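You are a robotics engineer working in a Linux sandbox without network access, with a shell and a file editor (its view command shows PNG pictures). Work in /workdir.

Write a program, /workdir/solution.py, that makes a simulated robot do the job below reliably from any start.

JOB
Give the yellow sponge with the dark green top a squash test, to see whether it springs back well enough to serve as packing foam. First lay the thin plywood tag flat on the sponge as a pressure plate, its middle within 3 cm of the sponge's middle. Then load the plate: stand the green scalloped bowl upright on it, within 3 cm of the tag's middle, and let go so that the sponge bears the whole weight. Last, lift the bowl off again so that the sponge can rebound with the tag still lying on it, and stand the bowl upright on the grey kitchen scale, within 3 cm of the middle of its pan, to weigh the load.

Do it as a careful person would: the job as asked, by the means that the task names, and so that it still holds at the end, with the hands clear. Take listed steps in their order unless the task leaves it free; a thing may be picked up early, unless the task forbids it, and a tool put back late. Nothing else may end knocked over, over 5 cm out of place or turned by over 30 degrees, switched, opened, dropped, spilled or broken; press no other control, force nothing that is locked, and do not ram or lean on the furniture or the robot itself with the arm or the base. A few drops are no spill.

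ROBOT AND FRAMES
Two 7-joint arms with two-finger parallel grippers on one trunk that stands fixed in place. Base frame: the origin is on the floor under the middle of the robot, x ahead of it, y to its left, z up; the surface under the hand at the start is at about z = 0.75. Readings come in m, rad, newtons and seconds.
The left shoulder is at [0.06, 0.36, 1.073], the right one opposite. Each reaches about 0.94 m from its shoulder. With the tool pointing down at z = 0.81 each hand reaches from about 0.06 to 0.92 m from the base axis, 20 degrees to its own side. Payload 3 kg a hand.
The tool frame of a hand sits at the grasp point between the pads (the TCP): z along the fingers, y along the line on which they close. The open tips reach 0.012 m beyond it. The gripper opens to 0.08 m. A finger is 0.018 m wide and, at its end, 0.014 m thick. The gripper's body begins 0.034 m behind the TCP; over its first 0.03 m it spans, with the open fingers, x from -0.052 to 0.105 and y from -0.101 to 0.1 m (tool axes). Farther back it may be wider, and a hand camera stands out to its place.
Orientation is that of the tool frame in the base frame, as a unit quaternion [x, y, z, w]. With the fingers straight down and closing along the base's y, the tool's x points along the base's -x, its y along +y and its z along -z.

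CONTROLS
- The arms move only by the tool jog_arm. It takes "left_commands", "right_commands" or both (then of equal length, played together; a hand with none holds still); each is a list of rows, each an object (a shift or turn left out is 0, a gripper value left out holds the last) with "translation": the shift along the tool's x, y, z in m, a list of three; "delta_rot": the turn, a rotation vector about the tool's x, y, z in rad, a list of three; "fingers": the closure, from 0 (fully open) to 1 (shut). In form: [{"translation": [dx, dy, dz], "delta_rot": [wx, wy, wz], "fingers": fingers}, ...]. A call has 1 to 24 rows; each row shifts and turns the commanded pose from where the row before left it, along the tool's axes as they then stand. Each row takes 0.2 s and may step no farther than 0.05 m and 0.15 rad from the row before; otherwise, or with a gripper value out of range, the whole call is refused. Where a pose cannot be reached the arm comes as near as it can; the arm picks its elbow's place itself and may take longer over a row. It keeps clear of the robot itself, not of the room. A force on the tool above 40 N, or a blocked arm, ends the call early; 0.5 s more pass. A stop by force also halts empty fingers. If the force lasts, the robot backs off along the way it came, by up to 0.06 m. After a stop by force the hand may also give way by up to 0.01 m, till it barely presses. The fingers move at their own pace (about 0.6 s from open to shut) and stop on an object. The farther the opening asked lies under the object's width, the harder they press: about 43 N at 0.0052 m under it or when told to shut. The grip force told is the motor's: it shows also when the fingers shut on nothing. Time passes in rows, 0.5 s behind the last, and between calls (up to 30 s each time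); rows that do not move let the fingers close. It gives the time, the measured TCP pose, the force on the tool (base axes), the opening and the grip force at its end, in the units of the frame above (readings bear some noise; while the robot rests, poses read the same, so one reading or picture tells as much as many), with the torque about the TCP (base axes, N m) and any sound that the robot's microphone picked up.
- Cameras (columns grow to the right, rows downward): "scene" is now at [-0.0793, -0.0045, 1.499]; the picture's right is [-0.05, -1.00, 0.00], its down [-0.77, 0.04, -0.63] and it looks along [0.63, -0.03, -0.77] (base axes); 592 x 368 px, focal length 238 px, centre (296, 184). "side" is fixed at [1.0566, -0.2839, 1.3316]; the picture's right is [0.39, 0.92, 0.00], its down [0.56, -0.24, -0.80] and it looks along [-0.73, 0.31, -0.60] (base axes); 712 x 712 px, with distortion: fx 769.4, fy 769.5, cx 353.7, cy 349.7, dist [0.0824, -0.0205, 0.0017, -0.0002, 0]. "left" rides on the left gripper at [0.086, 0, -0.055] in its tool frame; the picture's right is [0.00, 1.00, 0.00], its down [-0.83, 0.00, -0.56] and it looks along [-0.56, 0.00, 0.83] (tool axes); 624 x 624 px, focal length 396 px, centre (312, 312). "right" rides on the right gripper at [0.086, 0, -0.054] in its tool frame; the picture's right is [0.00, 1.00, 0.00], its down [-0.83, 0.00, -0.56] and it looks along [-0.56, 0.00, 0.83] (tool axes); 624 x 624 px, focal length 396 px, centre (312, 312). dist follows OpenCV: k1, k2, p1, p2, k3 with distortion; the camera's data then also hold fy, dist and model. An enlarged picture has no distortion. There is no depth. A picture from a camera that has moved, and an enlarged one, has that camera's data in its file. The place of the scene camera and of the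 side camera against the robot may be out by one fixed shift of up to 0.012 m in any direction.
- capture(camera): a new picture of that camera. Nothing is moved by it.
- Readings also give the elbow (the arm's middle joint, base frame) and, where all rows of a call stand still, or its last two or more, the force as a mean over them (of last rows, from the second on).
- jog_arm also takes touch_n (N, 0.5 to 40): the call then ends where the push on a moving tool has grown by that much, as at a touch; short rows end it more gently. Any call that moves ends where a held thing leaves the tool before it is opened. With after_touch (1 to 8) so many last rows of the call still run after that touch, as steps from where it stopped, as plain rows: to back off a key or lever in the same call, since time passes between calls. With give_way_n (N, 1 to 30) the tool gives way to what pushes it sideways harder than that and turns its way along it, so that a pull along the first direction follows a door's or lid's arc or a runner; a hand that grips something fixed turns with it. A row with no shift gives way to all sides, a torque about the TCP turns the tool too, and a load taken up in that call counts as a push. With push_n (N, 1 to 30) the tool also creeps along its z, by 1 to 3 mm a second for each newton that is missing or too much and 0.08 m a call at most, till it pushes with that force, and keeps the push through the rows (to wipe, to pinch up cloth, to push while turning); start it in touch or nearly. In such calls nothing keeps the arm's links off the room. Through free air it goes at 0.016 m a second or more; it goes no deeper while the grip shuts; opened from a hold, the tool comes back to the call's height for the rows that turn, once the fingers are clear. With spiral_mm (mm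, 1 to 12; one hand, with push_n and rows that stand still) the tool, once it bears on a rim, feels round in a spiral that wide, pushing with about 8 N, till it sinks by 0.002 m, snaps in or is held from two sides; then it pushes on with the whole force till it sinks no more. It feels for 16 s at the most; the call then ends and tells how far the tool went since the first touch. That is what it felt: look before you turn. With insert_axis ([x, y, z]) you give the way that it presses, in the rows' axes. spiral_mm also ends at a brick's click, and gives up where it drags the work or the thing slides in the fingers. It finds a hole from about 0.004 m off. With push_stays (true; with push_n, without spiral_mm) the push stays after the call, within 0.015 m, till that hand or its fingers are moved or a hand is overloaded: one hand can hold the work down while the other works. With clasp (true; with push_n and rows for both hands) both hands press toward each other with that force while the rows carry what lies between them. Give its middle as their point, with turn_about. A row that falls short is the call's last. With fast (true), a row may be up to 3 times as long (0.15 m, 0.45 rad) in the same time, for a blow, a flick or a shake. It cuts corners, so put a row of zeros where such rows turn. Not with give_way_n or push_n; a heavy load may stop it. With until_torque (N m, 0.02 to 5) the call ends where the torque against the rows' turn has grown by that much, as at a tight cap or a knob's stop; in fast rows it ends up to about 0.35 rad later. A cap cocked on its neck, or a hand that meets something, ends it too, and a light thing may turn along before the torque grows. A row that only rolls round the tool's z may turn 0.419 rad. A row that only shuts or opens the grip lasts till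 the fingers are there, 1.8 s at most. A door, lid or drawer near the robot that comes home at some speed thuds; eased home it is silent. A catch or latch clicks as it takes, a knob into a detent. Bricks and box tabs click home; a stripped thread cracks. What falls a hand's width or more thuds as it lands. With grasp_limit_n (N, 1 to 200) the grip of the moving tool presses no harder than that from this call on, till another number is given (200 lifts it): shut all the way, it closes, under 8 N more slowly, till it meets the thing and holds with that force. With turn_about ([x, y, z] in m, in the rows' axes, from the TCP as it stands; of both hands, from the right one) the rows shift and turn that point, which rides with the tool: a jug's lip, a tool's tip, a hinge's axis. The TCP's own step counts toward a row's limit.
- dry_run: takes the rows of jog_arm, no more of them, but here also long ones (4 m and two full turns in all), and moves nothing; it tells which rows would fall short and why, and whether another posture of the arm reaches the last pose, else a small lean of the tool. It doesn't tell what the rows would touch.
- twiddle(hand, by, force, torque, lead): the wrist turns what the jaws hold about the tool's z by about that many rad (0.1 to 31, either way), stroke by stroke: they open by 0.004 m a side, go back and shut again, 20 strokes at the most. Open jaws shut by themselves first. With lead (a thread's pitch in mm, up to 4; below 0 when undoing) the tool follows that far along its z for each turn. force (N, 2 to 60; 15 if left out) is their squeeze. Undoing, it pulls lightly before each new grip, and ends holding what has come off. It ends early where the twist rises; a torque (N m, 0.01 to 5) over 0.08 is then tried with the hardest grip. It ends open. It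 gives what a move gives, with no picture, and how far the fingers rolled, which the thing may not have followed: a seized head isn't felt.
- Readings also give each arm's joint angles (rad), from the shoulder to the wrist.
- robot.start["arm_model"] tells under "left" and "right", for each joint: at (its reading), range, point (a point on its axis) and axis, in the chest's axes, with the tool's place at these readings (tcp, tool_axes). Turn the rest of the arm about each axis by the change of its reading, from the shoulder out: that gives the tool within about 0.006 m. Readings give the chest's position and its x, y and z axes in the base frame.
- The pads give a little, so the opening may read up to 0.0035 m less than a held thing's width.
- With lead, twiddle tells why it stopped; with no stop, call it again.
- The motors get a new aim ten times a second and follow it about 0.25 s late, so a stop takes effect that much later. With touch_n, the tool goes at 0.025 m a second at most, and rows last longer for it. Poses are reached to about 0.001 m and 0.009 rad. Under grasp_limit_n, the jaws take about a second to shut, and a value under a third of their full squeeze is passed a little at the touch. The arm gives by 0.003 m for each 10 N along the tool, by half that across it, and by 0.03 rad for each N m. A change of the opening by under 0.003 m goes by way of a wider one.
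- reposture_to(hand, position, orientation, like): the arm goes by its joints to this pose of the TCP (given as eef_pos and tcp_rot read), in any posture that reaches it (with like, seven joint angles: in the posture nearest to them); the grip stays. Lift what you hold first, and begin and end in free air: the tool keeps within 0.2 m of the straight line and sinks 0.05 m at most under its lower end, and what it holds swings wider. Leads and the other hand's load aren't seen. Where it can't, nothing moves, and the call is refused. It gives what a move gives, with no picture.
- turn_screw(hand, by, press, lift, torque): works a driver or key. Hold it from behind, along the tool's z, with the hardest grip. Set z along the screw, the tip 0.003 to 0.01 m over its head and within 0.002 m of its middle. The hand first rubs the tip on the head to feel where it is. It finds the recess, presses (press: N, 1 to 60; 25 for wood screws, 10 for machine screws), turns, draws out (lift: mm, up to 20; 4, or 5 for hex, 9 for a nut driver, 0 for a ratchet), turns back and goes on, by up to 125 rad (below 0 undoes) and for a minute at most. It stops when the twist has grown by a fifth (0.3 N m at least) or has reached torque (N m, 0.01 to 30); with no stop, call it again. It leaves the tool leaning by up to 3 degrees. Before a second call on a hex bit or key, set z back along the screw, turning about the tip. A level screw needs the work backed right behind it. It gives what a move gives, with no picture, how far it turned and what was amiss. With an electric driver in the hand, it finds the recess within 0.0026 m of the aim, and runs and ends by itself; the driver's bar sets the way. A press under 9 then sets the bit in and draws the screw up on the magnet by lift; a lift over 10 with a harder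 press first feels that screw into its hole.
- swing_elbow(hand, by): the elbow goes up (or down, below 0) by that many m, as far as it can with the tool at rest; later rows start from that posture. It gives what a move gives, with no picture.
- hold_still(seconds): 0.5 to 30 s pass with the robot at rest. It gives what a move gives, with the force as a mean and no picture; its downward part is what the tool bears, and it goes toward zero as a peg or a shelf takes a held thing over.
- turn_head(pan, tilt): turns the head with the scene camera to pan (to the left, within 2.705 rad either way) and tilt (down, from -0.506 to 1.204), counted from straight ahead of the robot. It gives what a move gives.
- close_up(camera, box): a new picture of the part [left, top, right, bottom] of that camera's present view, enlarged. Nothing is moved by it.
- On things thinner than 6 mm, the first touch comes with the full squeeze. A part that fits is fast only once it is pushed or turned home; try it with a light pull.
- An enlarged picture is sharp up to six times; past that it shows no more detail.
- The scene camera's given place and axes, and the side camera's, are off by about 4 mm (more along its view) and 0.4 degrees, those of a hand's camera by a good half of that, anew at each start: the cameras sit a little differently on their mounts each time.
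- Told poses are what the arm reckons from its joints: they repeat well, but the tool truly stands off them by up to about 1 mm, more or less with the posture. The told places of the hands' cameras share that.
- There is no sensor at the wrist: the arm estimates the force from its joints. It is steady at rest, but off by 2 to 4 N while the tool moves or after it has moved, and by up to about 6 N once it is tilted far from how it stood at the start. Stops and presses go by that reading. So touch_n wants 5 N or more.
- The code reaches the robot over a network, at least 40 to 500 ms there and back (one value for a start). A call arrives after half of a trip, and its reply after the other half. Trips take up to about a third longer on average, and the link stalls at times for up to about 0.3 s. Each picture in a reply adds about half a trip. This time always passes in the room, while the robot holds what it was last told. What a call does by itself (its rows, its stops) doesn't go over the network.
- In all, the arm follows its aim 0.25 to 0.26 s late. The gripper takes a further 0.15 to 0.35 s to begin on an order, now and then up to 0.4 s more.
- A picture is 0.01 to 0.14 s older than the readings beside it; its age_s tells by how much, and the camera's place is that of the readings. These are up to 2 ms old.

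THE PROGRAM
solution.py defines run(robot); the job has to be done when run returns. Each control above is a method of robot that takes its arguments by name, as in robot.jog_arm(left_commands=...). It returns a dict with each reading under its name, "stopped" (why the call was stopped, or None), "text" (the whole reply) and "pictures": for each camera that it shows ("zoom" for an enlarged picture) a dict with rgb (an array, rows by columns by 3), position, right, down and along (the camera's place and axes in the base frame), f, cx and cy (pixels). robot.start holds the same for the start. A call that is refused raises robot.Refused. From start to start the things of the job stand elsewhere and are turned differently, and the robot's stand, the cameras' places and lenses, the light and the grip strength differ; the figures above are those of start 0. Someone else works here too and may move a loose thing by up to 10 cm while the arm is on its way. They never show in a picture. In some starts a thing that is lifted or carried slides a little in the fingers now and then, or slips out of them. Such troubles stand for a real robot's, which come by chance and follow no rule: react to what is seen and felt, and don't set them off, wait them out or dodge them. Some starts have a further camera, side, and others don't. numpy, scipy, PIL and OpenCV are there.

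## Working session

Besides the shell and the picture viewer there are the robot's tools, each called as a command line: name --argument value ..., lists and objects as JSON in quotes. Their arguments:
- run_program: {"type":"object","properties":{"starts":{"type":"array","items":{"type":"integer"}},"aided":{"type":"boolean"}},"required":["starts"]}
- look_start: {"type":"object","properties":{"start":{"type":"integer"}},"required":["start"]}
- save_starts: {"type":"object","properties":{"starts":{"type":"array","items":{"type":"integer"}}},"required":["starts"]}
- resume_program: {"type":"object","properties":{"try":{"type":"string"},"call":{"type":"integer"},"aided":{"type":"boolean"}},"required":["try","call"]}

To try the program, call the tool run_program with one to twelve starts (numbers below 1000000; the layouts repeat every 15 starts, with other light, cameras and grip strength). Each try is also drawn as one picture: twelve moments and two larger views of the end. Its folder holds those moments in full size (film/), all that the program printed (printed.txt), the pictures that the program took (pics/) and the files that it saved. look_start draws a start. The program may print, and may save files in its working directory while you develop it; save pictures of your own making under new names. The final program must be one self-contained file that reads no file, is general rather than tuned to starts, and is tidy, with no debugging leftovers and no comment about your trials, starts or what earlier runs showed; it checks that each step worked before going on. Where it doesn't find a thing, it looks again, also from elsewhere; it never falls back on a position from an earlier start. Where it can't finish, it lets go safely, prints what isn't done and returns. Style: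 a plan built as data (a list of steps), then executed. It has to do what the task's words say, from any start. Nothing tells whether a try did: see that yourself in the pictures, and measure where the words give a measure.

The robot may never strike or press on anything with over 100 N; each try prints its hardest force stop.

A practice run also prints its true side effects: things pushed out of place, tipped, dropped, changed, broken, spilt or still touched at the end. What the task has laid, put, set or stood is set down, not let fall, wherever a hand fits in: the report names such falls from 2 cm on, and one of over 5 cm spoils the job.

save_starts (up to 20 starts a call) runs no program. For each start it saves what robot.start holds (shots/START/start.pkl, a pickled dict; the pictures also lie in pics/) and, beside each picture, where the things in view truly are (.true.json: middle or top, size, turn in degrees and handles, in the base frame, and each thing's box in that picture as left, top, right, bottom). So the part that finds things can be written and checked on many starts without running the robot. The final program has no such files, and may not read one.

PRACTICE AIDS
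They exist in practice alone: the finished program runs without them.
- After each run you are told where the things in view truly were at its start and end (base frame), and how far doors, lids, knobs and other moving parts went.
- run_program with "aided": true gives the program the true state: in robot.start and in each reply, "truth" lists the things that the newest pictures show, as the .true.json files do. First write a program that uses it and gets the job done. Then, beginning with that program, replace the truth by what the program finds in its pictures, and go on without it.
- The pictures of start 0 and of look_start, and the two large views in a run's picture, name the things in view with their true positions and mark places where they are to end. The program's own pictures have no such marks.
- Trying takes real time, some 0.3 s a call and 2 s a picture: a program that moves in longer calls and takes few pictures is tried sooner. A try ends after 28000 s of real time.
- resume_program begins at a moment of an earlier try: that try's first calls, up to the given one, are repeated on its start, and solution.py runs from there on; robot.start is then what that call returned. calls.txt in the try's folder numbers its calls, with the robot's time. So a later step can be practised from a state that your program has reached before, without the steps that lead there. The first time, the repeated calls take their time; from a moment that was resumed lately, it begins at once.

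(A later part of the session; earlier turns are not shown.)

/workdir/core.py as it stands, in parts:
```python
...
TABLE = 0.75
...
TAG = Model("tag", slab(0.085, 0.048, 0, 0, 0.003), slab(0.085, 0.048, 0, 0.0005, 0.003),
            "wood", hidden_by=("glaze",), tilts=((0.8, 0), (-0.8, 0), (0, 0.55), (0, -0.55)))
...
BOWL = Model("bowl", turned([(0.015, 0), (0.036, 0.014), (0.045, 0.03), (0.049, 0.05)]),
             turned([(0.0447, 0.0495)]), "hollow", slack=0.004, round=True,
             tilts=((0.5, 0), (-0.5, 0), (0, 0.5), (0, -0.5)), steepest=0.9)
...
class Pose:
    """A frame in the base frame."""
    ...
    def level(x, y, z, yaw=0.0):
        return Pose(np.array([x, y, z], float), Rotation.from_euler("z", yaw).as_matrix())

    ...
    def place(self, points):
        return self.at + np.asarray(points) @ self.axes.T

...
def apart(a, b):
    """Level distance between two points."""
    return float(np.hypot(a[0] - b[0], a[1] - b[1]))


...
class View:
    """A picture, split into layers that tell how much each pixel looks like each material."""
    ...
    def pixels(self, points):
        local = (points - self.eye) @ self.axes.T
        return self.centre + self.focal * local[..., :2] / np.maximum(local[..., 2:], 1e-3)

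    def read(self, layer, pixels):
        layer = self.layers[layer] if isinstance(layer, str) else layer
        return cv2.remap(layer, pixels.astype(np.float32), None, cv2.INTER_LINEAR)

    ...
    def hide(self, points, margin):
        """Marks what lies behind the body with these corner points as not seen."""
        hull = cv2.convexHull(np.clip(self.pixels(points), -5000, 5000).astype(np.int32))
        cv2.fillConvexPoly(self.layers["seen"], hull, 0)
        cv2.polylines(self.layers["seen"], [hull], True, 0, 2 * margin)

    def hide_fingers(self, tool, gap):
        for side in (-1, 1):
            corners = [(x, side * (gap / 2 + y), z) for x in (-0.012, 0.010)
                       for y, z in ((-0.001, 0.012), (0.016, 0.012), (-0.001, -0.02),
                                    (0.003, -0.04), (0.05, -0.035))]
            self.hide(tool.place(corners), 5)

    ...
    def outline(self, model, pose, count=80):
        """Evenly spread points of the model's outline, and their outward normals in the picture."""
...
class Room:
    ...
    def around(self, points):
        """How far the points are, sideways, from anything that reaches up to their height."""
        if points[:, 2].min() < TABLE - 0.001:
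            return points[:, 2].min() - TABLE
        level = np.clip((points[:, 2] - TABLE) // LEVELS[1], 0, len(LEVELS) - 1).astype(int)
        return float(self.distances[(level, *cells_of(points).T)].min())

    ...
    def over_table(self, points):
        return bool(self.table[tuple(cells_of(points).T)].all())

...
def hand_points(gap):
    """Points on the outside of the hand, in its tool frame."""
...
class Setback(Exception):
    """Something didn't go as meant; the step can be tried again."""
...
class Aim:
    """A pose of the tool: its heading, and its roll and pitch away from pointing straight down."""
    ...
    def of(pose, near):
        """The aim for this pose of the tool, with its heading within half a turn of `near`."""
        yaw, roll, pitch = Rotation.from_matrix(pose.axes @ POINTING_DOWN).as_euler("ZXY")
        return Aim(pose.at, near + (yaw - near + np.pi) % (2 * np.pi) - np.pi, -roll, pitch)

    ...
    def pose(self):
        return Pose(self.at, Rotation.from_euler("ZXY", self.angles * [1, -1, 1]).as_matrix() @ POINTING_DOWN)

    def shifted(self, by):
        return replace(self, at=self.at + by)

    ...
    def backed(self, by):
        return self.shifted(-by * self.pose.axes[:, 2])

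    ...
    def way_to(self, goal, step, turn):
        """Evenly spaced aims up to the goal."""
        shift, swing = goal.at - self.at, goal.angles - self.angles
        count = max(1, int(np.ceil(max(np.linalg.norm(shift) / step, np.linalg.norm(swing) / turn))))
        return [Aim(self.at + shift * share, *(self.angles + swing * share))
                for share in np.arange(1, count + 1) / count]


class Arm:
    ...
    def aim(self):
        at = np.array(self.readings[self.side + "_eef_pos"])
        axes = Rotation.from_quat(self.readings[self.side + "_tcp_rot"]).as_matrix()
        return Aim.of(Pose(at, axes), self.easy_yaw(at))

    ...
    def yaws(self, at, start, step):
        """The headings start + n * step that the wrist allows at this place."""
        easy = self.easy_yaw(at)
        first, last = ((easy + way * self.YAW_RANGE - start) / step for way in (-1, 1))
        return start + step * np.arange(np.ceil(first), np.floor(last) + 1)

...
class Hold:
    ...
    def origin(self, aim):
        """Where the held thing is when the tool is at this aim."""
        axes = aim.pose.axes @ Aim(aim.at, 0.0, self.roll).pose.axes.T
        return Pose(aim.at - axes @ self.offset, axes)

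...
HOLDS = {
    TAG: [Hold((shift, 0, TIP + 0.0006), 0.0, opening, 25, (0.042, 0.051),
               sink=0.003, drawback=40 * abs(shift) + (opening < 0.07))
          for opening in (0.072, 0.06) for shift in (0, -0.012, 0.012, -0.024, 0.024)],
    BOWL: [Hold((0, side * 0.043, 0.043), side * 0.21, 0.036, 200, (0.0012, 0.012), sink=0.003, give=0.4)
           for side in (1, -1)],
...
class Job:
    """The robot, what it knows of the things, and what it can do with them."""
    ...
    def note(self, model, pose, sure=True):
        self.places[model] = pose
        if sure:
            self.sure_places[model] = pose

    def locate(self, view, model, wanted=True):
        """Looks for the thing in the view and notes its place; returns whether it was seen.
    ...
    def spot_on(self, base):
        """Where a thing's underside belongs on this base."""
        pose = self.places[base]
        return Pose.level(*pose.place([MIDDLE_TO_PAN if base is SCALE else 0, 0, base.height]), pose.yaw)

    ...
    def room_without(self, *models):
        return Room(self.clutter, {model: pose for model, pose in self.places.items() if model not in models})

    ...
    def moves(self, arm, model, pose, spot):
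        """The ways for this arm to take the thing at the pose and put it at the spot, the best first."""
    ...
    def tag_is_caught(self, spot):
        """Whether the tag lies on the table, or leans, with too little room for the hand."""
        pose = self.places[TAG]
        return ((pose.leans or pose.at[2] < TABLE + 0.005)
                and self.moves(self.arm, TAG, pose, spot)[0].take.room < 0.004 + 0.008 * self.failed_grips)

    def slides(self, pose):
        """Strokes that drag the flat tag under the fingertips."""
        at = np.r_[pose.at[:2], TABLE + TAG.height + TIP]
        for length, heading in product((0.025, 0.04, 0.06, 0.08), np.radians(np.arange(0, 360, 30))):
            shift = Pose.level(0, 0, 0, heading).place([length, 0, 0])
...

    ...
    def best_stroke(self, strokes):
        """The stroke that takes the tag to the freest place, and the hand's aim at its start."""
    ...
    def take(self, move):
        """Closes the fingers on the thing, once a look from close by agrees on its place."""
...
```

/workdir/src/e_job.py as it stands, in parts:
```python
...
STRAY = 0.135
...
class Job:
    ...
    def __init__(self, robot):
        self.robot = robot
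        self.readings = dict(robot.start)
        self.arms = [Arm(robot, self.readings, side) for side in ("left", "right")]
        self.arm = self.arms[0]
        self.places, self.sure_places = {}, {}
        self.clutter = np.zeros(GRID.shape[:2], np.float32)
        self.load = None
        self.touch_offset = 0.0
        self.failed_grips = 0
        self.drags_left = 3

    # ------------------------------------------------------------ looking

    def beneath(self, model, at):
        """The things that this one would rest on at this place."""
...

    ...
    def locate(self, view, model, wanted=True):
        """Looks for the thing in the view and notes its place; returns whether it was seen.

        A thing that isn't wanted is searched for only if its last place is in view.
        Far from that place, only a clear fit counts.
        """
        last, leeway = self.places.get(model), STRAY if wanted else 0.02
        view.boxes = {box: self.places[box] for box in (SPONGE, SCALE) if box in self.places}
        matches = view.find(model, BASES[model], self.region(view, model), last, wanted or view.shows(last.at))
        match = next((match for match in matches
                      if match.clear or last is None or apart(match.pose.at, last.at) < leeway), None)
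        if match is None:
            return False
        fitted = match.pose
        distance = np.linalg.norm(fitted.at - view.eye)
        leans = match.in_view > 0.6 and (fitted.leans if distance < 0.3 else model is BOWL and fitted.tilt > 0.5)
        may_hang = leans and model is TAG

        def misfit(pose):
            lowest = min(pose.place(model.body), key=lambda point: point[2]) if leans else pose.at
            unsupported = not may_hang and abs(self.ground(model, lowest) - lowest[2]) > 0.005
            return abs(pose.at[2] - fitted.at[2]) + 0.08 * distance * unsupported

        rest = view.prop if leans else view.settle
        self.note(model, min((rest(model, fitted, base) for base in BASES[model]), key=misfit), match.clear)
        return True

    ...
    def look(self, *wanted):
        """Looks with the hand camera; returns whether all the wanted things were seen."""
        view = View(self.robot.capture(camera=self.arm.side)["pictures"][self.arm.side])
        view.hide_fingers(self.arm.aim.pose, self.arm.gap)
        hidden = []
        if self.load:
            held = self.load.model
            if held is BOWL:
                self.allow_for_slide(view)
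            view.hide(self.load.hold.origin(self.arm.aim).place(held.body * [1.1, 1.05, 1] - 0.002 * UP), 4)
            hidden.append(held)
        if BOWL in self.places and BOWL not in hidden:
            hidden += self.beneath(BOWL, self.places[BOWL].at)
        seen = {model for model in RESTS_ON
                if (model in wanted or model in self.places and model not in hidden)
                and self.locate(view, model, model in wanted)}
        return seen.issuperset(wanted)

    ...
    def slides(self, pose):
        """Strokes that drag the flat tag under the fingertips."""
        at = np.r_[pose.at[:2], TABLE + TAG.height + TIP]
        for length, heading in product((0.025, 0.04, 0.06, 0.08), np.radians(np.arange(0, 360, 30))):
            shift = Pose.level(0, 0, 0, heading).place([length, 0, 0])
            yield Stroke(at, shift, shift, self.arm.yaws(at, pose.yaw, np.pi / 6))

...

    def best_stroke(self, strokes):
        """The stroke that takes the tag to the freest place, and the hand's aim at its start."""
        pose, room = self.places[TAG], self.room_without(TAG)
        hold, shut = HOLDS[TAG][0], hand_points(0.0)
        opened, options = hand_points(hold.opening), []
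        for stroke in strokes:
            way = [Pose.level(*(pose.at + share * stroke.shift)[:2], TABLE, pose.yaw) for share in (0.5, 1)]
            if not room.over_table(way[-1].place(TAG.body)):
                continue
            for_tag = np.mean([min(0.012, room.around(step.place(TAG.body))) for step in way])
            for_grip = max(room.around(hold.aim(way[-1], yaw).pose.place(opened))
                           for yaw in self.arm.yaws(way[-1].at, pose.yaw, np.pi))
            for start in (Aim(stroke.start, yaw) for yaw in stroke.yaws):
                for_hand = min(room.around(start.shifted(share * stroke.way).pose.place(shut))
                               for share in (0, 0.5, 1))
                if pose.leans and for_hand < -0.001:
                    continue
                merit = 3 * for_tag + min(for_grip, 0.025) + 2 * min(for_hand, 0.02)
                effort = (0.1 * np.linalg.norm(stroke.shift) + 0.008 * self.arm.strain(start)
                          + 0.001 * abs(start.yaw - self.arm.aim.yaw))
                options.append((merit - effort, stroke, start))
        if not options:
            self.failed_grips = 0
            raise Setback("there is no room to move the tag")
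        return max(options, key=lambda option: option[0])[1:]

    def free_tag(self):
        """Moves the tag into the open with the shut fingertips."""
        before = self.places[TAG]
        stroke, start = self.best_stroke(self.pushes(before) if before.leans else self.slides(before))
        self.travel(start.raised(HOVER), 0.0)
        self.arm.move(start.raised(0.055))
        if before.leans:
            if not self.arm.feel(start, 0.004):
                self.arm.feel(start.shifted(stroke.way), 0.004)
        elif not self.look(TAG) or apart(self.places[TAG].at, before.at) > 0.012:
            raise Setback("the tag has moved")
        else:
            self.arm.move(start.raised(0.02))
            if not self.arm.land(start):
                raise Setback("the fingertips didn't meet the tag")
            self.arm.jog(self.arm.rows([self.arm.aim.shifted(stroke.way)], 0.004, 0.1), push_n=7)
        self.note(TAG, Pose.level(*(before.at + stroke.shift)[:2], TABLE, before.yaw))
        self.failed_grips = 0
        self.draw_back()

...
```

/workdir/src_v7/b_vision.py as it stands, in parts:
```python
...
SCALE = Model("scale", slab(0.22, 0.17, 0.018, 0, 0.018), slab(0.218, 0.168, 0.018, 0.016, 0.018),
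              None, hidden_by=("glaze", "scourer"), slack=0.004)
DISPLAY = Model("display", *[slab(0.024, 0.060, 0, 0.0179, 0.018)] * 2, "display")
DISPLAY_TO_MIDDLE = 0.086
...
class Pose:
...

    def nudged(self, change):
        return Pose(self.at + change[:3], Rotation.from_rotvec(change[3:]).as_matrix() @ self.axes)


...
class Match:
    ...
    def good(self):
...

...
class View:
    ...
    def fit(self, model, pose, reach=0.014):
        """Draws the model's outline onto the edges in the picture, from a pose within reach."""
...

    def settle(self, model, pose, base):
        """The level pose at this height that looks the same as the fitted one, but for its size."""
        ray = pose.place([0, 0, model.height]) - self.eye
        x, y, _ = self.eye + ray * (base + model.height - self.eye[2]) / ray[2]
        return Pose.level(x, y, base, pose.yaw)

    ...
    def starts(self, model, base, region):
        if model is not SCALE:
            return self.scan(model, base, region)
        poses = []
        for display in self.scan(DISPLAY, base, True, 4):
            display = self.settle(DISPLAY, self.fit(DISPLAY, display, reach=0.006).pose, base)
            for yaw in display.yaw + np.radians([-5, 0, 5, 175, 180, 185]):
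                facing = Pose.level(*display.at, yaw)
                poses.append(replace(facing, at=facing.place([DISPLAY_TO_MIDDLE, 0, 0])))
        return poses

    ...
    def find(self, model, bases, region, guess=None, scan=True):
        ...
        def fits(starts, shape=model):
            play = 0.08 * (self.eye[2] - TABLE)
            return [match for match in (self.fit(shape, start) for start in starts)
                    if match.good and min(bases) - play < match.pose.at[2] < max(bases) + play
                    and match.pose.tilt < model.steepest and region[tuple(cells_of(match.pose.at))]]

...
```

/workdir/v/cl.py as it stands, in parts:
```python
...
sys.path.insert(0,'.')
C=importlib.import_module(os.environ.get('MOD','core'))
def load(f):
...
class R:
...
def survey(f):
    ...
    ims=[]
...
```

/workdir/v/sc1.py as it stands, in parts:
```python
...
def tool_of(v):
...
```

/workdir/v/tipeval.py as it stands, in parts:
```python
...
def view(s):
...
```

View /tmp/m.png

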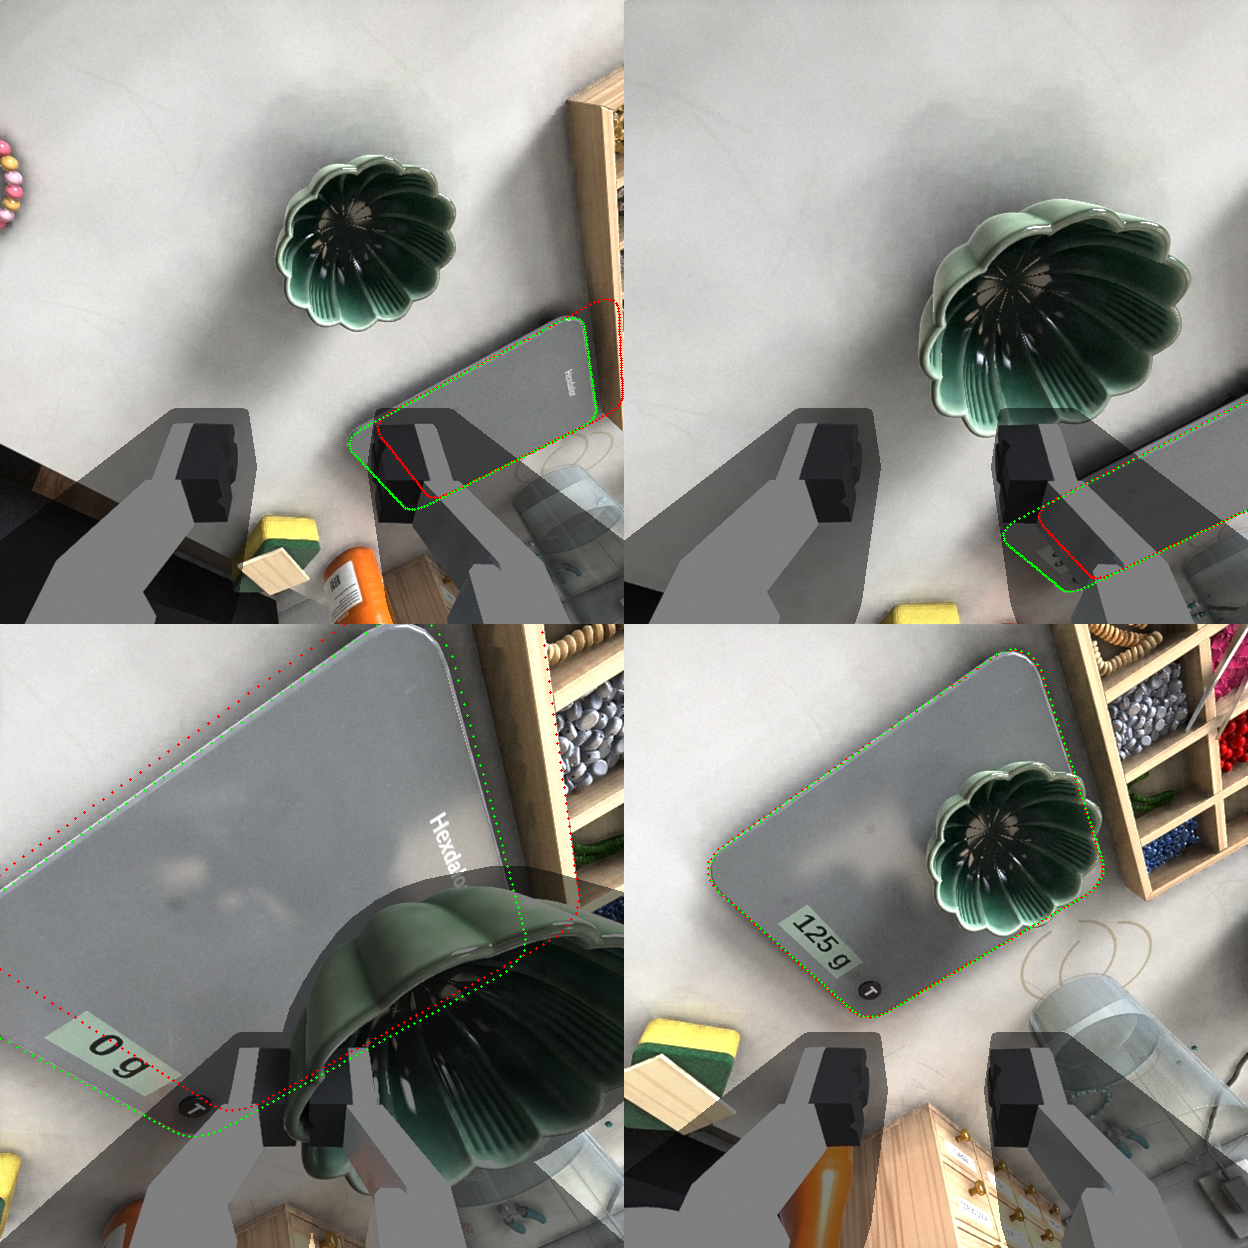

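```bash
cd /workdir; cat > v/scset.py <<'E'
import sys,glob,json,os,pickle
sys.path.insert(0,'.'); sys.path.insert(0,'v')
from cl import *
from inhand import held
from sc1 import tool_of
TRUE={}
for s in range(15):
    d=json.load(open((glob.glob(f'shots/{s}/pics/*scene.true.json') or glob.glob(f'shots/{s}/*scene.true.json'))[0]))
    items=d if isinstance(d,list) else d.get('things',d)
    top=[t['top'] for t in items if t['name']=='kitchen scale pan'][0]; TRUE[s]=(top[0]-0.018,top[1])
out=[]
for r in sorted(glob.glob('runs/0*_start*')):
    if not os.path.exists(r+'/printed.txt') or 'done: stand the bowl on the scale' not in open(r+'/printed.txt').read(): continue
    calls=[l.split() for l in open(r+'/calls.txt')]
    shots=[c for c in calls if len(c)>3 and c[3] in('capture','close_up')]
    files=[f for f in sorted(glob.glob(r+'/pics/*.png')) if not f.split('/')[-1].startswith('000')]
    if len(shots)!=len(files): continue
    t=TRUE[int(r.split('start')[1])%15]
    hs=[int(c[0]) for c in calls if len(c)>3 and c[3]=='hold_still']
    if not hs: continue
    after=[f for c,f in zip(shots,files) if int(c[0])>hs[-1] and f.endswith('left.png')]
    near=[]
    for f in after:
        v=json.load(open(f[:-4]+'.json'))
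        class V: eye=np.array(v['position']); axes=np.array([v[k] for k in('right','down','along')])
        tool=tool_of(V)
        if C.apart(tool.at,t)<0.11: near.append((f,tool.at[2]<0.9))
    out+=[(f,h,t) for f,h in near]
pickle.dump(out,open('v/scset.pkl','wb')); print(len(out),sum(h for _,h,_ in out))
E
python v/scset.py
cat > v/sceval.py <<'E'
import sys,pickle
sys.path.insert(0,'.'); sys.path.insert(0,'v')
from cl import *
from sc1 import tool_of
from multiprocessing import Pool
cv2.setNumThreads(1)
def one(item):
    f,held,t=item
    v=C.View(load(f)); tool=tool_of(v); v.hide_fingers(tool,0.004 if held else 0.032)
    if held:
        aim=C.Aim.of(tool,0); hold=[h for h in C.HOLDS[C.BOWL] if h.roll*aim.roll>0][0]
        v.hide(hold.origin(aim).place(C.BOWL.body*[1.1,1.05,1]-0.002*C.UP),4)
    res=[]
    for off in ((0,0),(0.014,-0.006),(-0.014,0.008),(0.028,0)):
        job=C.Job(R); job.note(C.SCALE,C.Pose.level(t[0]+off[0],t[1]+off[1],0.75))
        ok=job.locate(v,C.SCALE,held)
        res.append(round(1000*C.apart(job.places[C.SCALE].at,t)) if ok else -1)
    true=C.Pose.level(*t,0.75)
    pts=np.array([[x-0.086,y,0.018] for x in np.linspace(-0.009,0.009,5) for y in np.linspace(-0.027,0.027,12)])
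    px=v.pixels(true.place(pts))[None]
    seen=v.read('seen',px)>0.5
    return f,held,res,float(seen.mean()),float(v.read('display',px)[seen].mean()) if seen.any() else -1
if __name__=='__main__':
    items=pickle.load(open('v/scset.pkl','rb'))
    with Pool(2) as p: out=p.map(one,items)
    pickle.dump(out,open('/tmp/sceval.pkl','wb'))
    for held in (True,False):
        o=[x for x in out if x[1]==held]; r=np.array([x[2] for x in o])
        print('held',held,len(o),'missed',(r<0).sum(0),'>8mm',(r>8).sum(0),'>15',(r>15).sum(0))
        print(' display seen share',np.histogram([x[3] for x in o],[0,.01,.2,.5,.8,1.01])[0],'value pct',np.percentile([x[4] for x in o if x[3]>0.2],[0,2,10,50]).round(2))
    for x in out:
        if max(x[2][:3])>8 or min(x[2][:3])<0: print(x[0][5:],int(x[1]),x[2],'%.2f %.2f'%x[3:])
E
time python v/sceval.py
```

```text
174 75
held True 75 missed [1 1 3 2] >8mm [3 7 5 7] >15 [1 1 1 2]
 display seen share [ 1  1  5  2 66] value pct [0.58 0.61 0.68 0.83]
held False 99 missed [0 0 0 4] >8mm [0 0 0 1] >15 [0 0 0 1]
 display seen share [ 0  0  0  1 98] value pct [0.48 0.48 0.52 0.77]
019_start26/pics/074_left.png 1 [3, 9, 9, 9] 1.00 0.90
019_start30/pics/088_left.png 1 [3, 9, 3, 3] 0.83 0.65
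019_start33/pics/069_left.png 1 [4, 12, 12, 12] 1.00 0.89
019_start35/pics/088_left.png 1 [12, 10, 11, 11] 1.00 0.88
020_start5043/pics/074_left.png 1 [9, 9, 9, 9] 1.00 0.83
023_start172/pics/103_left.png 1 [-1, -1, -1, -1] 0.43 0.92
023_start233/pics/067_left.png 1 [4, 6, -1, 15] 0.33 0.92
028_start10676/pics/092_left.png 1 [1, 15, -1, -1] 0.00 -1.00
044_start11225/pics/125_left.png 1 [16, 16, 16, 16] 1.00 0.78
real	0m47.924s
user	1m31.323s
sys	0m0.622s
```

```bash
cd /workdir; python - <<'E'
import re
p='src/b_vision.py'; s=open(p).read()
s=s.replace('''    def settle(self, model, pose, base):
        """The level pose at this height''','''    def by_display(self, match):
        """The scale's match, placed by its display, since the outline alone may catch a neighbour's edge.

        With the display hidden the match is not clear; with none where it should be, it is no good.
        """
        expected = match.pose.stepped(-DISPLAY_TO_MIDDLE)
        display = self.fit(DISPLAY, expected, reach=0.008)
        if not display.good:
            return replace(match, support=min(match.support, 0.75) * (display.in_view < 0.5))
        facing = Pose.level(*self.settle(DISPLAY, display.pose, TABLE).at, match.pose.yaw)
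        return replace(match, pose=facing.stepped(DISPLAY_TO_MIDDLE))

    def settle(self, model, pose, base):
        """The level pose at this height''')
s=s.replace('''    def nudged(self, change):''','''    def stepped(self, along):
        return replace(self, at=self.place([along, 0, 0]))

    def nudged(self, change):''')
s=s.replace('''            for yaw in display.yaw + np.radians([-5, 0, 5, 175, 180, 185]):
                facing = Pose.level(*display.at, yaw)
                poses.append(replace(facing, at=facing.place([DISPLAY_TO_MIDDLE, 0, 0])))
''','''            poses += [Pose.level(*display.at, yaw).stepped(DISPLAY_TO_MIDDLE)
                      for yaw in display.yaw + np.radians([-5, 0, 5, 175, 180, 185])]
''')
s=s.replace('''            return [match for match in (self.fit(shape, start) for start in starts)
                    if match.good''','''            tried = [self.fit(shape, start) for start in starts]
            return [match for match in (map(self.by_display, tried) if model is SCALE else tried)
                    if match.good''')
open(p,'w').write(s)
p='src/e_job.py'; s=open(p).read()
s=s.replace('''        Far from that place, only a clear fit counts.
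        """
        last, leeway = self.places.get(model), STRAY if wanted else 0.02
''','''        Far from that place, or far from the camera, only a clear fit counts for it.
        """
        last = self.places.get(model)
        leeway = STRAY if wanted else 0.02 * (np.linalg.norm(last.at - view.eye) < 0.3)
''')
s=s.replace('''            hidden += self.beneath(BOWL, self.places[BOWL].at)
''','''            hidden += [base for base in self.beneath(BOWL, self.places[BOWL].at) if base is not SCALE]
''')
open(p,'w').write(s)
E
cat build.sh; ./build.sh; python v/sc1.py; time python v/sceval.py
```

```text
#!/bin/sh
cd /workdir; cat src/*.py > core.py
034 [ 0.6   -0.154  0.748] -0.1 v0.61 s0.75 h0.21
034 False [ 0.612 -0.157  0.75 ]
038 False [ 0.612 -0.157  0.75 ]
070 True [ 0.605 -0.145  0.75 ]
078 [ 0.6  -0.15  0.75] -0.3 v0.97 s0.96 h0.36
078 True [ 0.6  -0.15  0.75]
held True 75 missed [4 6 8 7] >8mm [0 1 0 0] >15 [0 0 0 0]
 display seen share [ 1  1  5  2 66] value pct [0.58 0.61 0.68 0.83]
held False 99 missed [14 14 14 14] >8mm [0 0 0 0] >15 [0 0 0 0]
 display seen share [ 0  0  0  1 98] value pct [0.48 0.48 0.52 0.77]
019_start26/pics/074_left.png 1 [1, -1, -1, -1] 1.00 0.90
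019_start33/pics/069_left.png 1 [3, -1, -1, -1] 1.00 0.89
019_start35/pics/088_left.png 1 [-1, -1, -1, -1] 1.00 0.88
020_start5043/pics/074_left.png 1 [-1, -1, -1, -1] 1.00 0.83
023_start172/pics/103_left.png 1 [-1, -1, -1, -1] 0.43 0.92
023_start233/pics/067_left.png 1 [4, 4, -1, 3] 0.33 0.92
023_start416/pics/071_left.png 0 [-1, -1, -1, -1] 1.00 0.48
023_start416/pics/098_left.png 0 [-1, -1, -1, -1] 1.00 0.52
023_start416/pics/133_left.png 0 [-1, -1, -1, -1] 1.00 0.75
023_start416/pics/161_left.png 0 [-1, -1, -1, -1] 1.00 0.51
023_start416/pics/195_left.png 0 [-1, -1, -1, -1] 1.00 0.50
023_start416/pics/228_left.png 0 [-1, -1, -1, -1] 1.00 0.76
023_start416/pics/256_left.png 0 [-1, -1, -1, -1] 1.00 0.54
023_start416/pics/284_left.png 0 [-1, -1, -1, -1] 1.00 0.52
023_start416/pics/317_left.png 0 [-1, -1, -1, -1] 1.00 0.52
023_start416/pics/349_left.png 0 [-1, -1, -1, -1] 1.00 0.52
023_start416/pics/377_left.png 0 [-1, -1, -1, -1] 1.00 0.52
023_start416/pics/405_left.png 0 [-1, -1, -1, -1] 1.00 0.48
023_start416/pics/437_left.png 0 [-1, -1, -1, -1] 1.00 0.48
023_start416/pics/469_left.png 0 [-1, -1, -1, -1] 1.00 0.67
028_start10676/pics/092_left.png 1 [1, 15, -1, -1] 0.00 -1.00
044_start11225/pics/125_left.png 1 [-1, -1, -1, -1] 1.00 0.78
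real	1m21.895s
user	2m34.166s
sys	0m0.780s
```

```bash
cd /workdir; cat > v/sc2.py <<'E'
import sys,pickle
sys.path.insert(0,'.'); sys.path.insert(0,'v')
from cl import *
from sc1 import tool_of
items={f:(h,t) for f,h,t in pickle.load(open('v/scset.pkl','rb'))}
ims=[]
for n in sys.argv[1:]:
    f='runs/'+n; held,t=items[f]
    v=C.View(load(f)); tool=tool_of(v); v.hide_fingers(tool,0.004 if held else 0.032)
    if held:
        aim=C.Aim.of(tool,0); hold=[h for h in C.HOLDS[C.BOWL] if h.roll*aim.roll>0][0]
        v.hide(hold.origin(aim).place(C.BOWL.body*[1.1,1.05,1]-0.002*C.UP),4)
    true=C.Pose.level(*t,0.75); m=v.fit(C.SCALE,true)
    im=cv2.imread(f); im[v.layers['seen']<0.5]//=2
    for reach in (0.008,0.016):
        d=v.fit(C.DISPLAY,m.pose.stepped(-0.086),reach=reach)
        print(n,m.pose.at.round(3),'v%.2f s%.2f h%.2f'%(m.in_view,m.support,m.hold),'| disp',d.pose.at.round(3),'y%.1f v%.2f s%.2f h%.2f'%(np.degrees(d.pose.yaw),d.in_view,d.support,d.hold))
    for model,pose in ((C.SCALE,m.pose),(C.DISPLAY,d.pose)):
        for p in v.pixels(pose.place(v.outline(model,pose,120)[0])): cv2.circle(im,tuple(p.astype(int).tolist()),1,(0,0,255),-1)
    ims.append(cv2.resize(np.hstack([im,cv2.cvtColor((v.layers['display']*255).astype(np.uint8),cv2.COLOR_GRAY2BGR)]),(800,400)))
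cv2.imwrite('/tmp/m.png',np.vstack([np.hstack(ims[i:i+2]) for i in range(0,len(ims),2)]))
E
python v/sc2.py 023_start416/pics/071_left.png 023_start416/pics/133_left.png 023_start172/pics/103_left.png 019_start35/pics/088_left.png 044_start11225/pics/125_left.png 028_start10676/pics/092_left.png
```

```text
023_start416/pics/071_left.png [ 0.605 -0.146  0.756] v0.76 s0.97 h0.26 | disp [ 0.518 -0.146  0.758] y0.4 v1.00 s0.55 h0.14
023_start416/pics/071_left.png [ 0.605 -0.146  0.756] v0.76 s0.97 h0.26 | disp [ 0.518 -0.146  0.758] y0.3 v1.00 s0.55 h0.14
023_start416/pics/133_left.png [ 0.6   -0.146  0.755] v0.79 s0.86 h0.24 | disp [ 0.515 -0.145  0.757] y0.6 v1.00 s0.57 h0.14
023_start416/pics/133_left.png [ 0.6   -0.146  0.755] v0.79 s0.86 h0.24 | disp [ 0.515 -0.145  0.761] y0.7 v1.00 s0.59 h0.15
023_start172/pics/103_left.png [ 0.596 -0.099  0.749] v0.29 s1.00 h0.03 | disp [ 0.512 -0.099  0.75 ] y0.0 v0.42 s1.00 h0.09
023_start172/pics/103_left.png [ 0.596 -0.099  0.749] v0.29 s1.00 h0.03 | disp [ 0.512 -0.099  0.75 ] y0.0 v0.42 s1.00 h0.09
019_start35/pics/088_left.png [ 0.609 -0.097  0.755] v0.36 s0.93 h0.08 | disp [ 0.521 -0.097  0.755] y-0.3 v1.00 s0.23 h0.05
019_start35/pics/088_left.png [ 0.609 -0.097  0.755] v0.36 s0.93 h0.08 | disp [ 0.512 -0.097  0.755] y0.1 v1.00 s1.00 h0.26
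044_start11225/pics/125_left.png [ 0.599 -0.099  0.756] v0.26 s1.00 h0.04 | disp [ 0.516 -0.099  0.755] y-0.0 v1.00 s0.99 h0.26
044_start11225/pics/125_left.png [ 0.599 -0.099  0.756] v0.26 s1.00 h0.04 | disp [ 0.516 -0.099  0.755] y-0.0 v1.00 s0.99 h0.26
028_start10676/pics/092_left.png [ 0.601 -0.148  0.752] v0.49 s0.97 h0.15 | disp [ 0.515 -0.149  0.752] y0.5 v0.00 s0.00 h0.00
028_start10676/pics/092_left.png [ 0.601 -0.148  0.752] v0.49 s0.97 h0.15 | disp [ 0.515 -0.149  0.752] y0.5 v0.00 s0.00 h0.00
```

View /tmp/m.png

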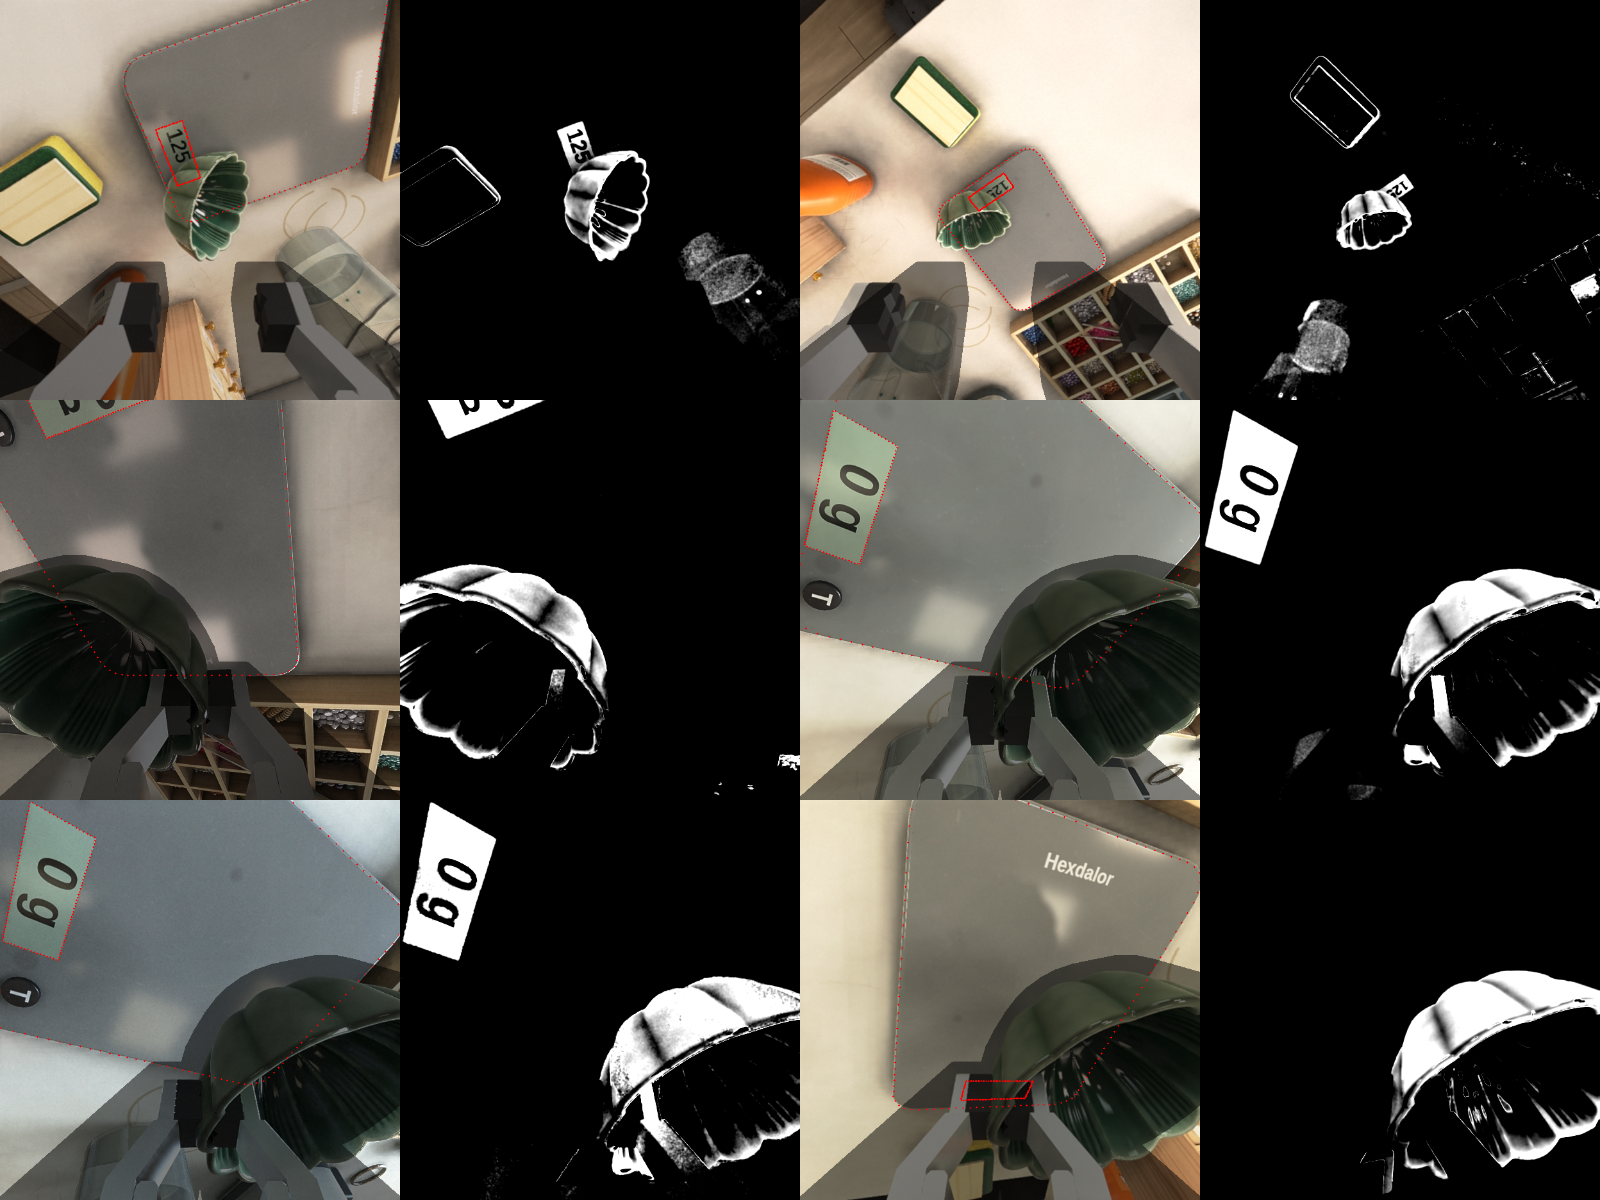

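```bash
cd /workdir; python - <<'E'
p='src/b_vision.py'; s=open(p).read()
old=s[s.index("        expected = match.pose.stepped(-DISPLAY_TO_MIDDLE)"):s.index("    def settle(self")]
new='''        display = self.fit(DISPLAY, match.pose.stepped(-DISPLAY_TO_MIDDLE), reach=0.016)
        if not display.good:
            absent = display.in_view > 0.5 and display.support < 0.4
            return replace(match, support=0.0 if absent else min(match.support, 0.75))
        facing = Pose.level(*self.settle(DISPLAY, display.pose, TABLE).at, match.pose.yaw)
        return replace(match, pose=facing.stepped(DISPLAY_TO_MIDDLE), hold=max(match.hold, display.hold))

'''
s=s.replace(old,new); open(p,'w').write(s)
E
./build.sh; time python v/sceval.py | grep -v start416
cat > v/schead.py <<'E'
import sys,glob,importlib.util,importlib.machinery
sys.path.insert(0,'.'); sys.path.insert(0,'v')
from cl import *
import shutil; shutil.copy('solution_v7.py.txt','/tmp/old7.py'); sys.path.insert(0,'/tmp'); import old7 as O
from multiprocessing import Pool
cv2.setNumThreads(1)
def one(f):
    out=[]
    for M in (O,C):
        job=M.Job(R); v=M.View(load(f)); ok=job.locate(v,M.SCALE)
        out.append((job.places[M.SCALE].at[:2],M.SCALE in job.sure_places) if ok else None)
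    return f,out
fs=[sorted(glob.glob(r+'/pics/*_zoom.png'))[0] for r in sorted(glob.glob('runs/0*_start*')) if r[5:8] in ('019','020','023','028','044','051','005','006')and glob.glob(r+'/pics/*_zoom.png')]
with Pool(2) as p: res=p.map(one,fs)
d=[]
for f,(a,b) in res:
    if a is None or b is None or not b[1]: print(f,a,b); continue
    d.append(1000*(b[0]-a[0]))
d=np.array(d); print(len(d),d.mean(0),d.std(0),np.abs(d).max(0))
E
python v/schead.py
```

```text
held True 75 missed [0 0 2 1] >8mm [0 1 0 0] >15 [0 0 0 0]
 display seen share [ 1  1  5  2 66] value pct [0.58 0.61 0.68 0.83]
held False 99 missed [13 13 13 14] >8mm [0 0 0 0] >15 [0 0 0 0]
 display seen share [ 0  0  0  1 98] value pct [0.48 0.48 0.52 0.77]
023_start233/pics/067_left.png 1 [4, 4, -1, 3] 0.33 0.92
028_start10676/pics/092_left.png 1 [1, 15, -1, -1] 0.00 -1.00
runs/005_start8/pics/005_zoom.png (array([ 0.55243471, -0.2110473 ]), False) (array([ 0.55070652, -0.21122898]), False)
runs/020_start6044/pics/006_zoom.png (array([ 0.59783771, -0.14656768]), False) (array([ 0.59830874, -0.14711106]), False)
runs/023_start721/pics/006_zoom.png (array([ 0.56325267, -0.10969309]), False) (array([ 0.56148043, -0.11115415]), False)
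runs/028_start10188/pics/006_zoom.png (array([ 0.61061966, -0.1468739 ]), True) (array([ 0.61061966, -0.1468739 ]), False)
runs/028_start10676/pics/006_zoom.png None None
runs/051_start11774/pics/006_zoom.png None None
runs/051_start11896/pics/006_zoom.png (array([ 0.55610495, -0.10087332]), False) (array([ 0.55494661, -0.10229144]), False)
runs/051_start11957/pics/006_zoom.png (array([ 0.60946367, -0.10466659]), False) (array([ 0.60805862, -0.10552043]), False)
76 [-0.78848912 -1.13539567] [0.98619471 0.2809064 ] [3.35897197 1.67277745]
real	1m19.320s
user	2m29.611s
sys	0m0.660s
```

```bash
cd /workdir; cat > v/dragsim.py <<'E'
import sys,glob,pickle,time
sys.path.insert(0,'.'); sys.path.insert(0,'v')
from cl import *
from dataclasses import replace
from scipy.spatial.transform import Rotation
from multiprocessing import Pool
cv2.setNumThreads(1)
def layouts():
    by={}
    for r in sorted(glob.glob('runs/0*_start*')):
        if r[5:8] in('044','051','028','023'): by.setdefault(int(r.split('start')[1])%15,[]).append(sorted(glob.glob(r+'/pics/*_zoom.png'))[0])
    out={}
    for k,fs in sorted(by.items()):
        for f in fs:
            job,view=survey(f)
            if len(job.places)==4: out[k]=(f,job.clutter,{m.name:(p.at,p.axes) for m,p in job.places.items()}); break
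    return out
MODELS={m.name:m for m in (C.SCALE,C.SPONGE,C.TAG,C.BOWL)}
def make(L,places):
    job=C.Job(R); job.clutter=L[1]
    for n,(at,axes) in places.items(): job.note(MODELS[n],C.Pose(at.copy(),axes.copy()))
    for arm in job.arms: put(job,arm,arm.rest)
    return job
def put(job,arm,aim):
    job.readings[arm.side+'_eef_pos']=aim.at.tolist(); job.readings[arm.side+'_tcp_rot']=Rotation.from_matrix(aim.pose.axes).as_quat().tolist()
def cases(Ls,n,seed):
    rng=np.random.default_rng(seed); out=[]
    for k,L in Ls.items():
        count=0
        while count<n:
            places=dict(L[2]); mode=rng.integers(3)
            def jitter(name,turn,r=0.1):
                p=C.Pose(*places[name]); a=rng.uniform(0,6.283); d=r*np.sqrt(rng.uniform())
                q=C.Pose.level(p.at[0]+d*np.cos(a),p.at[1]+d*np.sin(a),0.75,p.yaw+rng.uniform(-turn,turn)); places[name]=(q.at,q.axes); return q
            if mode==1:
                q=jitter('bowl',0); job=make(L,places)
                if job.room_without(C.BOWL).around(q.place(C.BOWL.body*[1,1,0]))<0.002: continue
            if mode==2:
                s=places['sponge'][0]; t=places['tag'][0]; u=rng.uniform(); places['tag']=(s*u+t*(1-u),places['tag'][1])
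            q=jitter('tag',(0.35,0.35,1.57)[mode],(0.1,0.1,0.06)[mode]); job=make(L,places)
            body=q.place(np.vstack([C.TAG.body,[[0,0.024,0],[0,-0.024,0],[0.04,0,0],[-0.04,0,0],[0,0,0]]]))
            room=job.room_without(C.TAG,C.BOWL)
            near_bowl=np.linalg.norm(np.maximum(np.abs((job.places[C.BOWL].at-q.at)@q.axes)[:2]-[0.0425,0.024],0))
            if room.around(body)<-0.004 or not room.over_table(body) or near_bowl<(0.03 if mode==2 else 0.045): continue
            out.append((k,places)); count+=1
    return out
def one(case):
    k,places=case; job=make(Ls[k],places); spot=job.spot_on(C.SPONGE); worst=1; wtag=1; path=[job.places[C.TAG].at[:2].round(3).tolist()]; t0=time.time()
    for n in range(7):
        move=job.moves(job.arm,C.TAG,job.places[C.TAG],spot)[0]; put(job,job.arm,move.take.aim.backed(C.HOVER))
        if not job.tag_is_caught(spot): return k,n,worst,wtag,path,time.time()-t0
        pose=job.places[C.TAG]; room=job.room_without(C.TAG); shut=C.hand_points(0.0)
        try: start,shifts=plan(job,pose)
        except C.Setback: return k,8,worst,wtag,path,time.time()-t0
        aims=[start]
        for s in shifts: aims+=aims[-1].way_to(start.shifted(s),0.01,1)
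        worst=min([worst]+[room.around(a.pose.place(shut)) for a in aims])
        first=room.around(pose.place(C.TAG.body))
        wtag=min([wtag]+[room.around(pose.place(C.TAG.body)+a.at-start.at)-min(first,0) for a in aims])
        job.note(C.TAG,C.Pose.level(*(pose.at+shifts[-1])[:2],0.75,pose.yaw)); path.append(job.places[C.TAG].at[:2].round(3).tolist())
    return k,7,worst,wtag,path,time.time()-t0
def plan(job,pose):
    if hasattr(job,'slides'):
        stroke,start=job.best_stroke(job.slides(pose)); return start,[stroke.shift]
    return job.best_drag()
if not os.path.exists('v/drag_cases.pkl'):
    Ls=layouts(); cs=cases(Ls,40,0)
    p=dict(Ls[12][2]); q=C.Pose.level(0.657,0.129,0.75,np.radians(96)); p['tag']=(q.at,q.axes); cs.append((12,p))
    pickle.dump((Ls,cs),open('v/drag_cases.pkl','wb'))
Ls,cs=pickle.load(open('v/drag_cases.pkl','rb'))
if __name__=='__main__':
    with Pool(2) as p: out=p.map(one,cs,chunksize=8)
    n=np.array([o[1] for o in out]); print('layouts',len(Ls),'strokes',np.bincount(n,minlength=9))
    w=np.array([o[2] for o in out if o[1]]); print('hand room <0,<-5,<-15mm',(w<0).sum(),(w<-0.005).sum(),(w<-0.015).sum(),'tag <-2mm',sum(o[3]<-0.002 for o in out),'max time %.1f'%max(o[5]/max(o[1],1) for o in out))
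    print('mean way',np.mean([np.linalg.norm(np.subtract(o[4][-1],o[4][0])) for o in out if 0<o[1]<7]))
    for i,o in enumerate(out):
        if o[1]>=3: print(i,o[0],o[1],'%.3f'%o[2],o[4][:4])
    pickle.dump(out,open('/tmp/dragsim.pkl','wb'))
E
time python v/dragsim.py | cut -c1-150 | head -50
```

```text
layouts 15 strokes [470 123   4   1   0   0   0   3   0]
hand room <0,<-5,<-15mm 37 37 20 tag <-2mm 2 max time 0.4
mean way 0.0639725926834179
202 5 7 -0.021 [[0.696, 0.211], [0.736, 0.211], [0.711, 0.211], [0.733, 0.199]]
206 5 7 -0.023 [[0.702, 0.202], [0.727, 0.202], [0.702, 0.202], [0.727, 0.202]]
210 5 7 -0.023 [[0.694, 0.204], [0.719, 0.204], [0.741, 0.216], [0.719, 0.204]]
600 12 3 -0.029 [[0.657, 0.129], [0.67, 0.107], [0.6, 0.067], [0.57, 0.015]]
real	1m27.231s
user	2m22.967s
sys	0m0.543s
```

```bash
cd /workdir; python - <<'E'
p='src/e_job.py'; s=open(p).read()
s=s.replace("product((0.025, 0.04, 0.06, 0.08), np.radians(np.arange(0, 360, 30)))","product((0.025, 0.04, 0.06, 0.08, 0.12, 0.16), np.radians(np.arange(0, 360, 20)))")
old=s[s.index("    def best_stroke(self"):s.index("    def free_tag(self")]
new='''    def best_stroke(self, strokes):
        """The stroke that takes the tag to the freest new place, and the hand's aim at its start."""
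        pose, room = self.places[TAG], self.room_without(TAG)
        hold, shut = HOLDS[TAG][0], hand_points(0.0)
        opened, options = hand_points(hold.opening), []
        for stroke in strokes:
            length = np.linalg.norm(stroke.shift)
            shares = np.linspace(0, 1, 2 + int(length / 0.03))
            way = [Pose.level(*(pose.at + share * stroke.shift)[:2], TABLE, pose.yaw) for share in shares[1:]]
            if not room.over_table(way[-1].place(TAG.body)):
                continue
            for_tag = min(room.around(step.place(TAG.body)) for step in way)
            for_grip = max(room.around(hold.aim(way[-1], yaw).pose.place(opened))
                           for yaw in self.arm.yaws(way[-1].at, pose.yaw, np.pi))
            revisits = sum(apart(way[-1].at, at) < 0.04 for at in self.caught_at)
            for start in (Aim(stroke.start, yaw) for yaw in stroke.yaws):
                hand = start.pose.place(shut)
                for_hand = [min(0.02, room.around(hand + share * stroke.way)) for share in shares]
                if pose.leans and min(for_hand) < -0.001:
                    continue
                merit = 3 * min(for_tag, 0.012) + min(for_grip, 0.025) + 2 * min(for_hand) + min(for_hand[1:])
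                strain = max(self.arm.strain(aim) for aim in (start, start.shifted(stroke.way)))
                effort = 0.1 * length + 0.008 * strain + 0.001 * abs(start.yaw - self.arm.aim.yaw)
                options.append((merit - effort - 0.02 * revisits, stroke, start))
        if not options:
            self.failed_grips = 0
            raise Setback("there is no room to move the tag")
        return max(options, key=lambda option: option[0])[1:]

'''
s=s.replace(old,new)
s=s.replace('''        self.note(TAG, Pose.level(*(before.at + stroke.shift)[:2], TABLE, before.yaw))
''','''        self.note(TAG, Pose.level(*(before.at + stroke.shift)[:2], TABLE, before.yaw))
        self.caught_at.append(before.at)
''')
s=s.replace('''        self.drags_left = 3
''','''        self.drags_left = 3
        self.caught_at = []
''')
open(p,'w').write(s)
p='v/dragsim.py'; s=open(p).read()
s=s.replace("        job.note(C.TAG,C.Pose.level(*(pose.at+shifts","        if hasattr(job,'caught_at'): job.caught_at.append(pose.at)\n        job.note(C.TAG,C.Pose.level(*(pose.at+shifts")
open(p,'w').write(s)
E
./build.sh; time python v/dragsim.py | cut -c1-150 | head -50
```

```text
layouts 15 strokes [470 127   1   0   0   1   0   2   0]
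hand room <0,<-5,<-15mm 37 37 19 tag <-2mm 2 max time 0.7
mean way 0.0708729175027824
202 5 7 -0.021 [[0.696, 0.211], [0.736, 0.211], [0.698, 0.198], [0.738, 0.198]]
206 5 5 -0.033 [[0.702, 0.202], [0.727, 0.202], [0.746, 0.218], [0.727, 0.202]]
210 5 7 -0.029 [[0.694, 0.204], [0.719, 0.204], [0.739, 0.22], [0.719, 0.204]]
real	1m15.284s
user	2m24.942s
sys	0m3.883s
```

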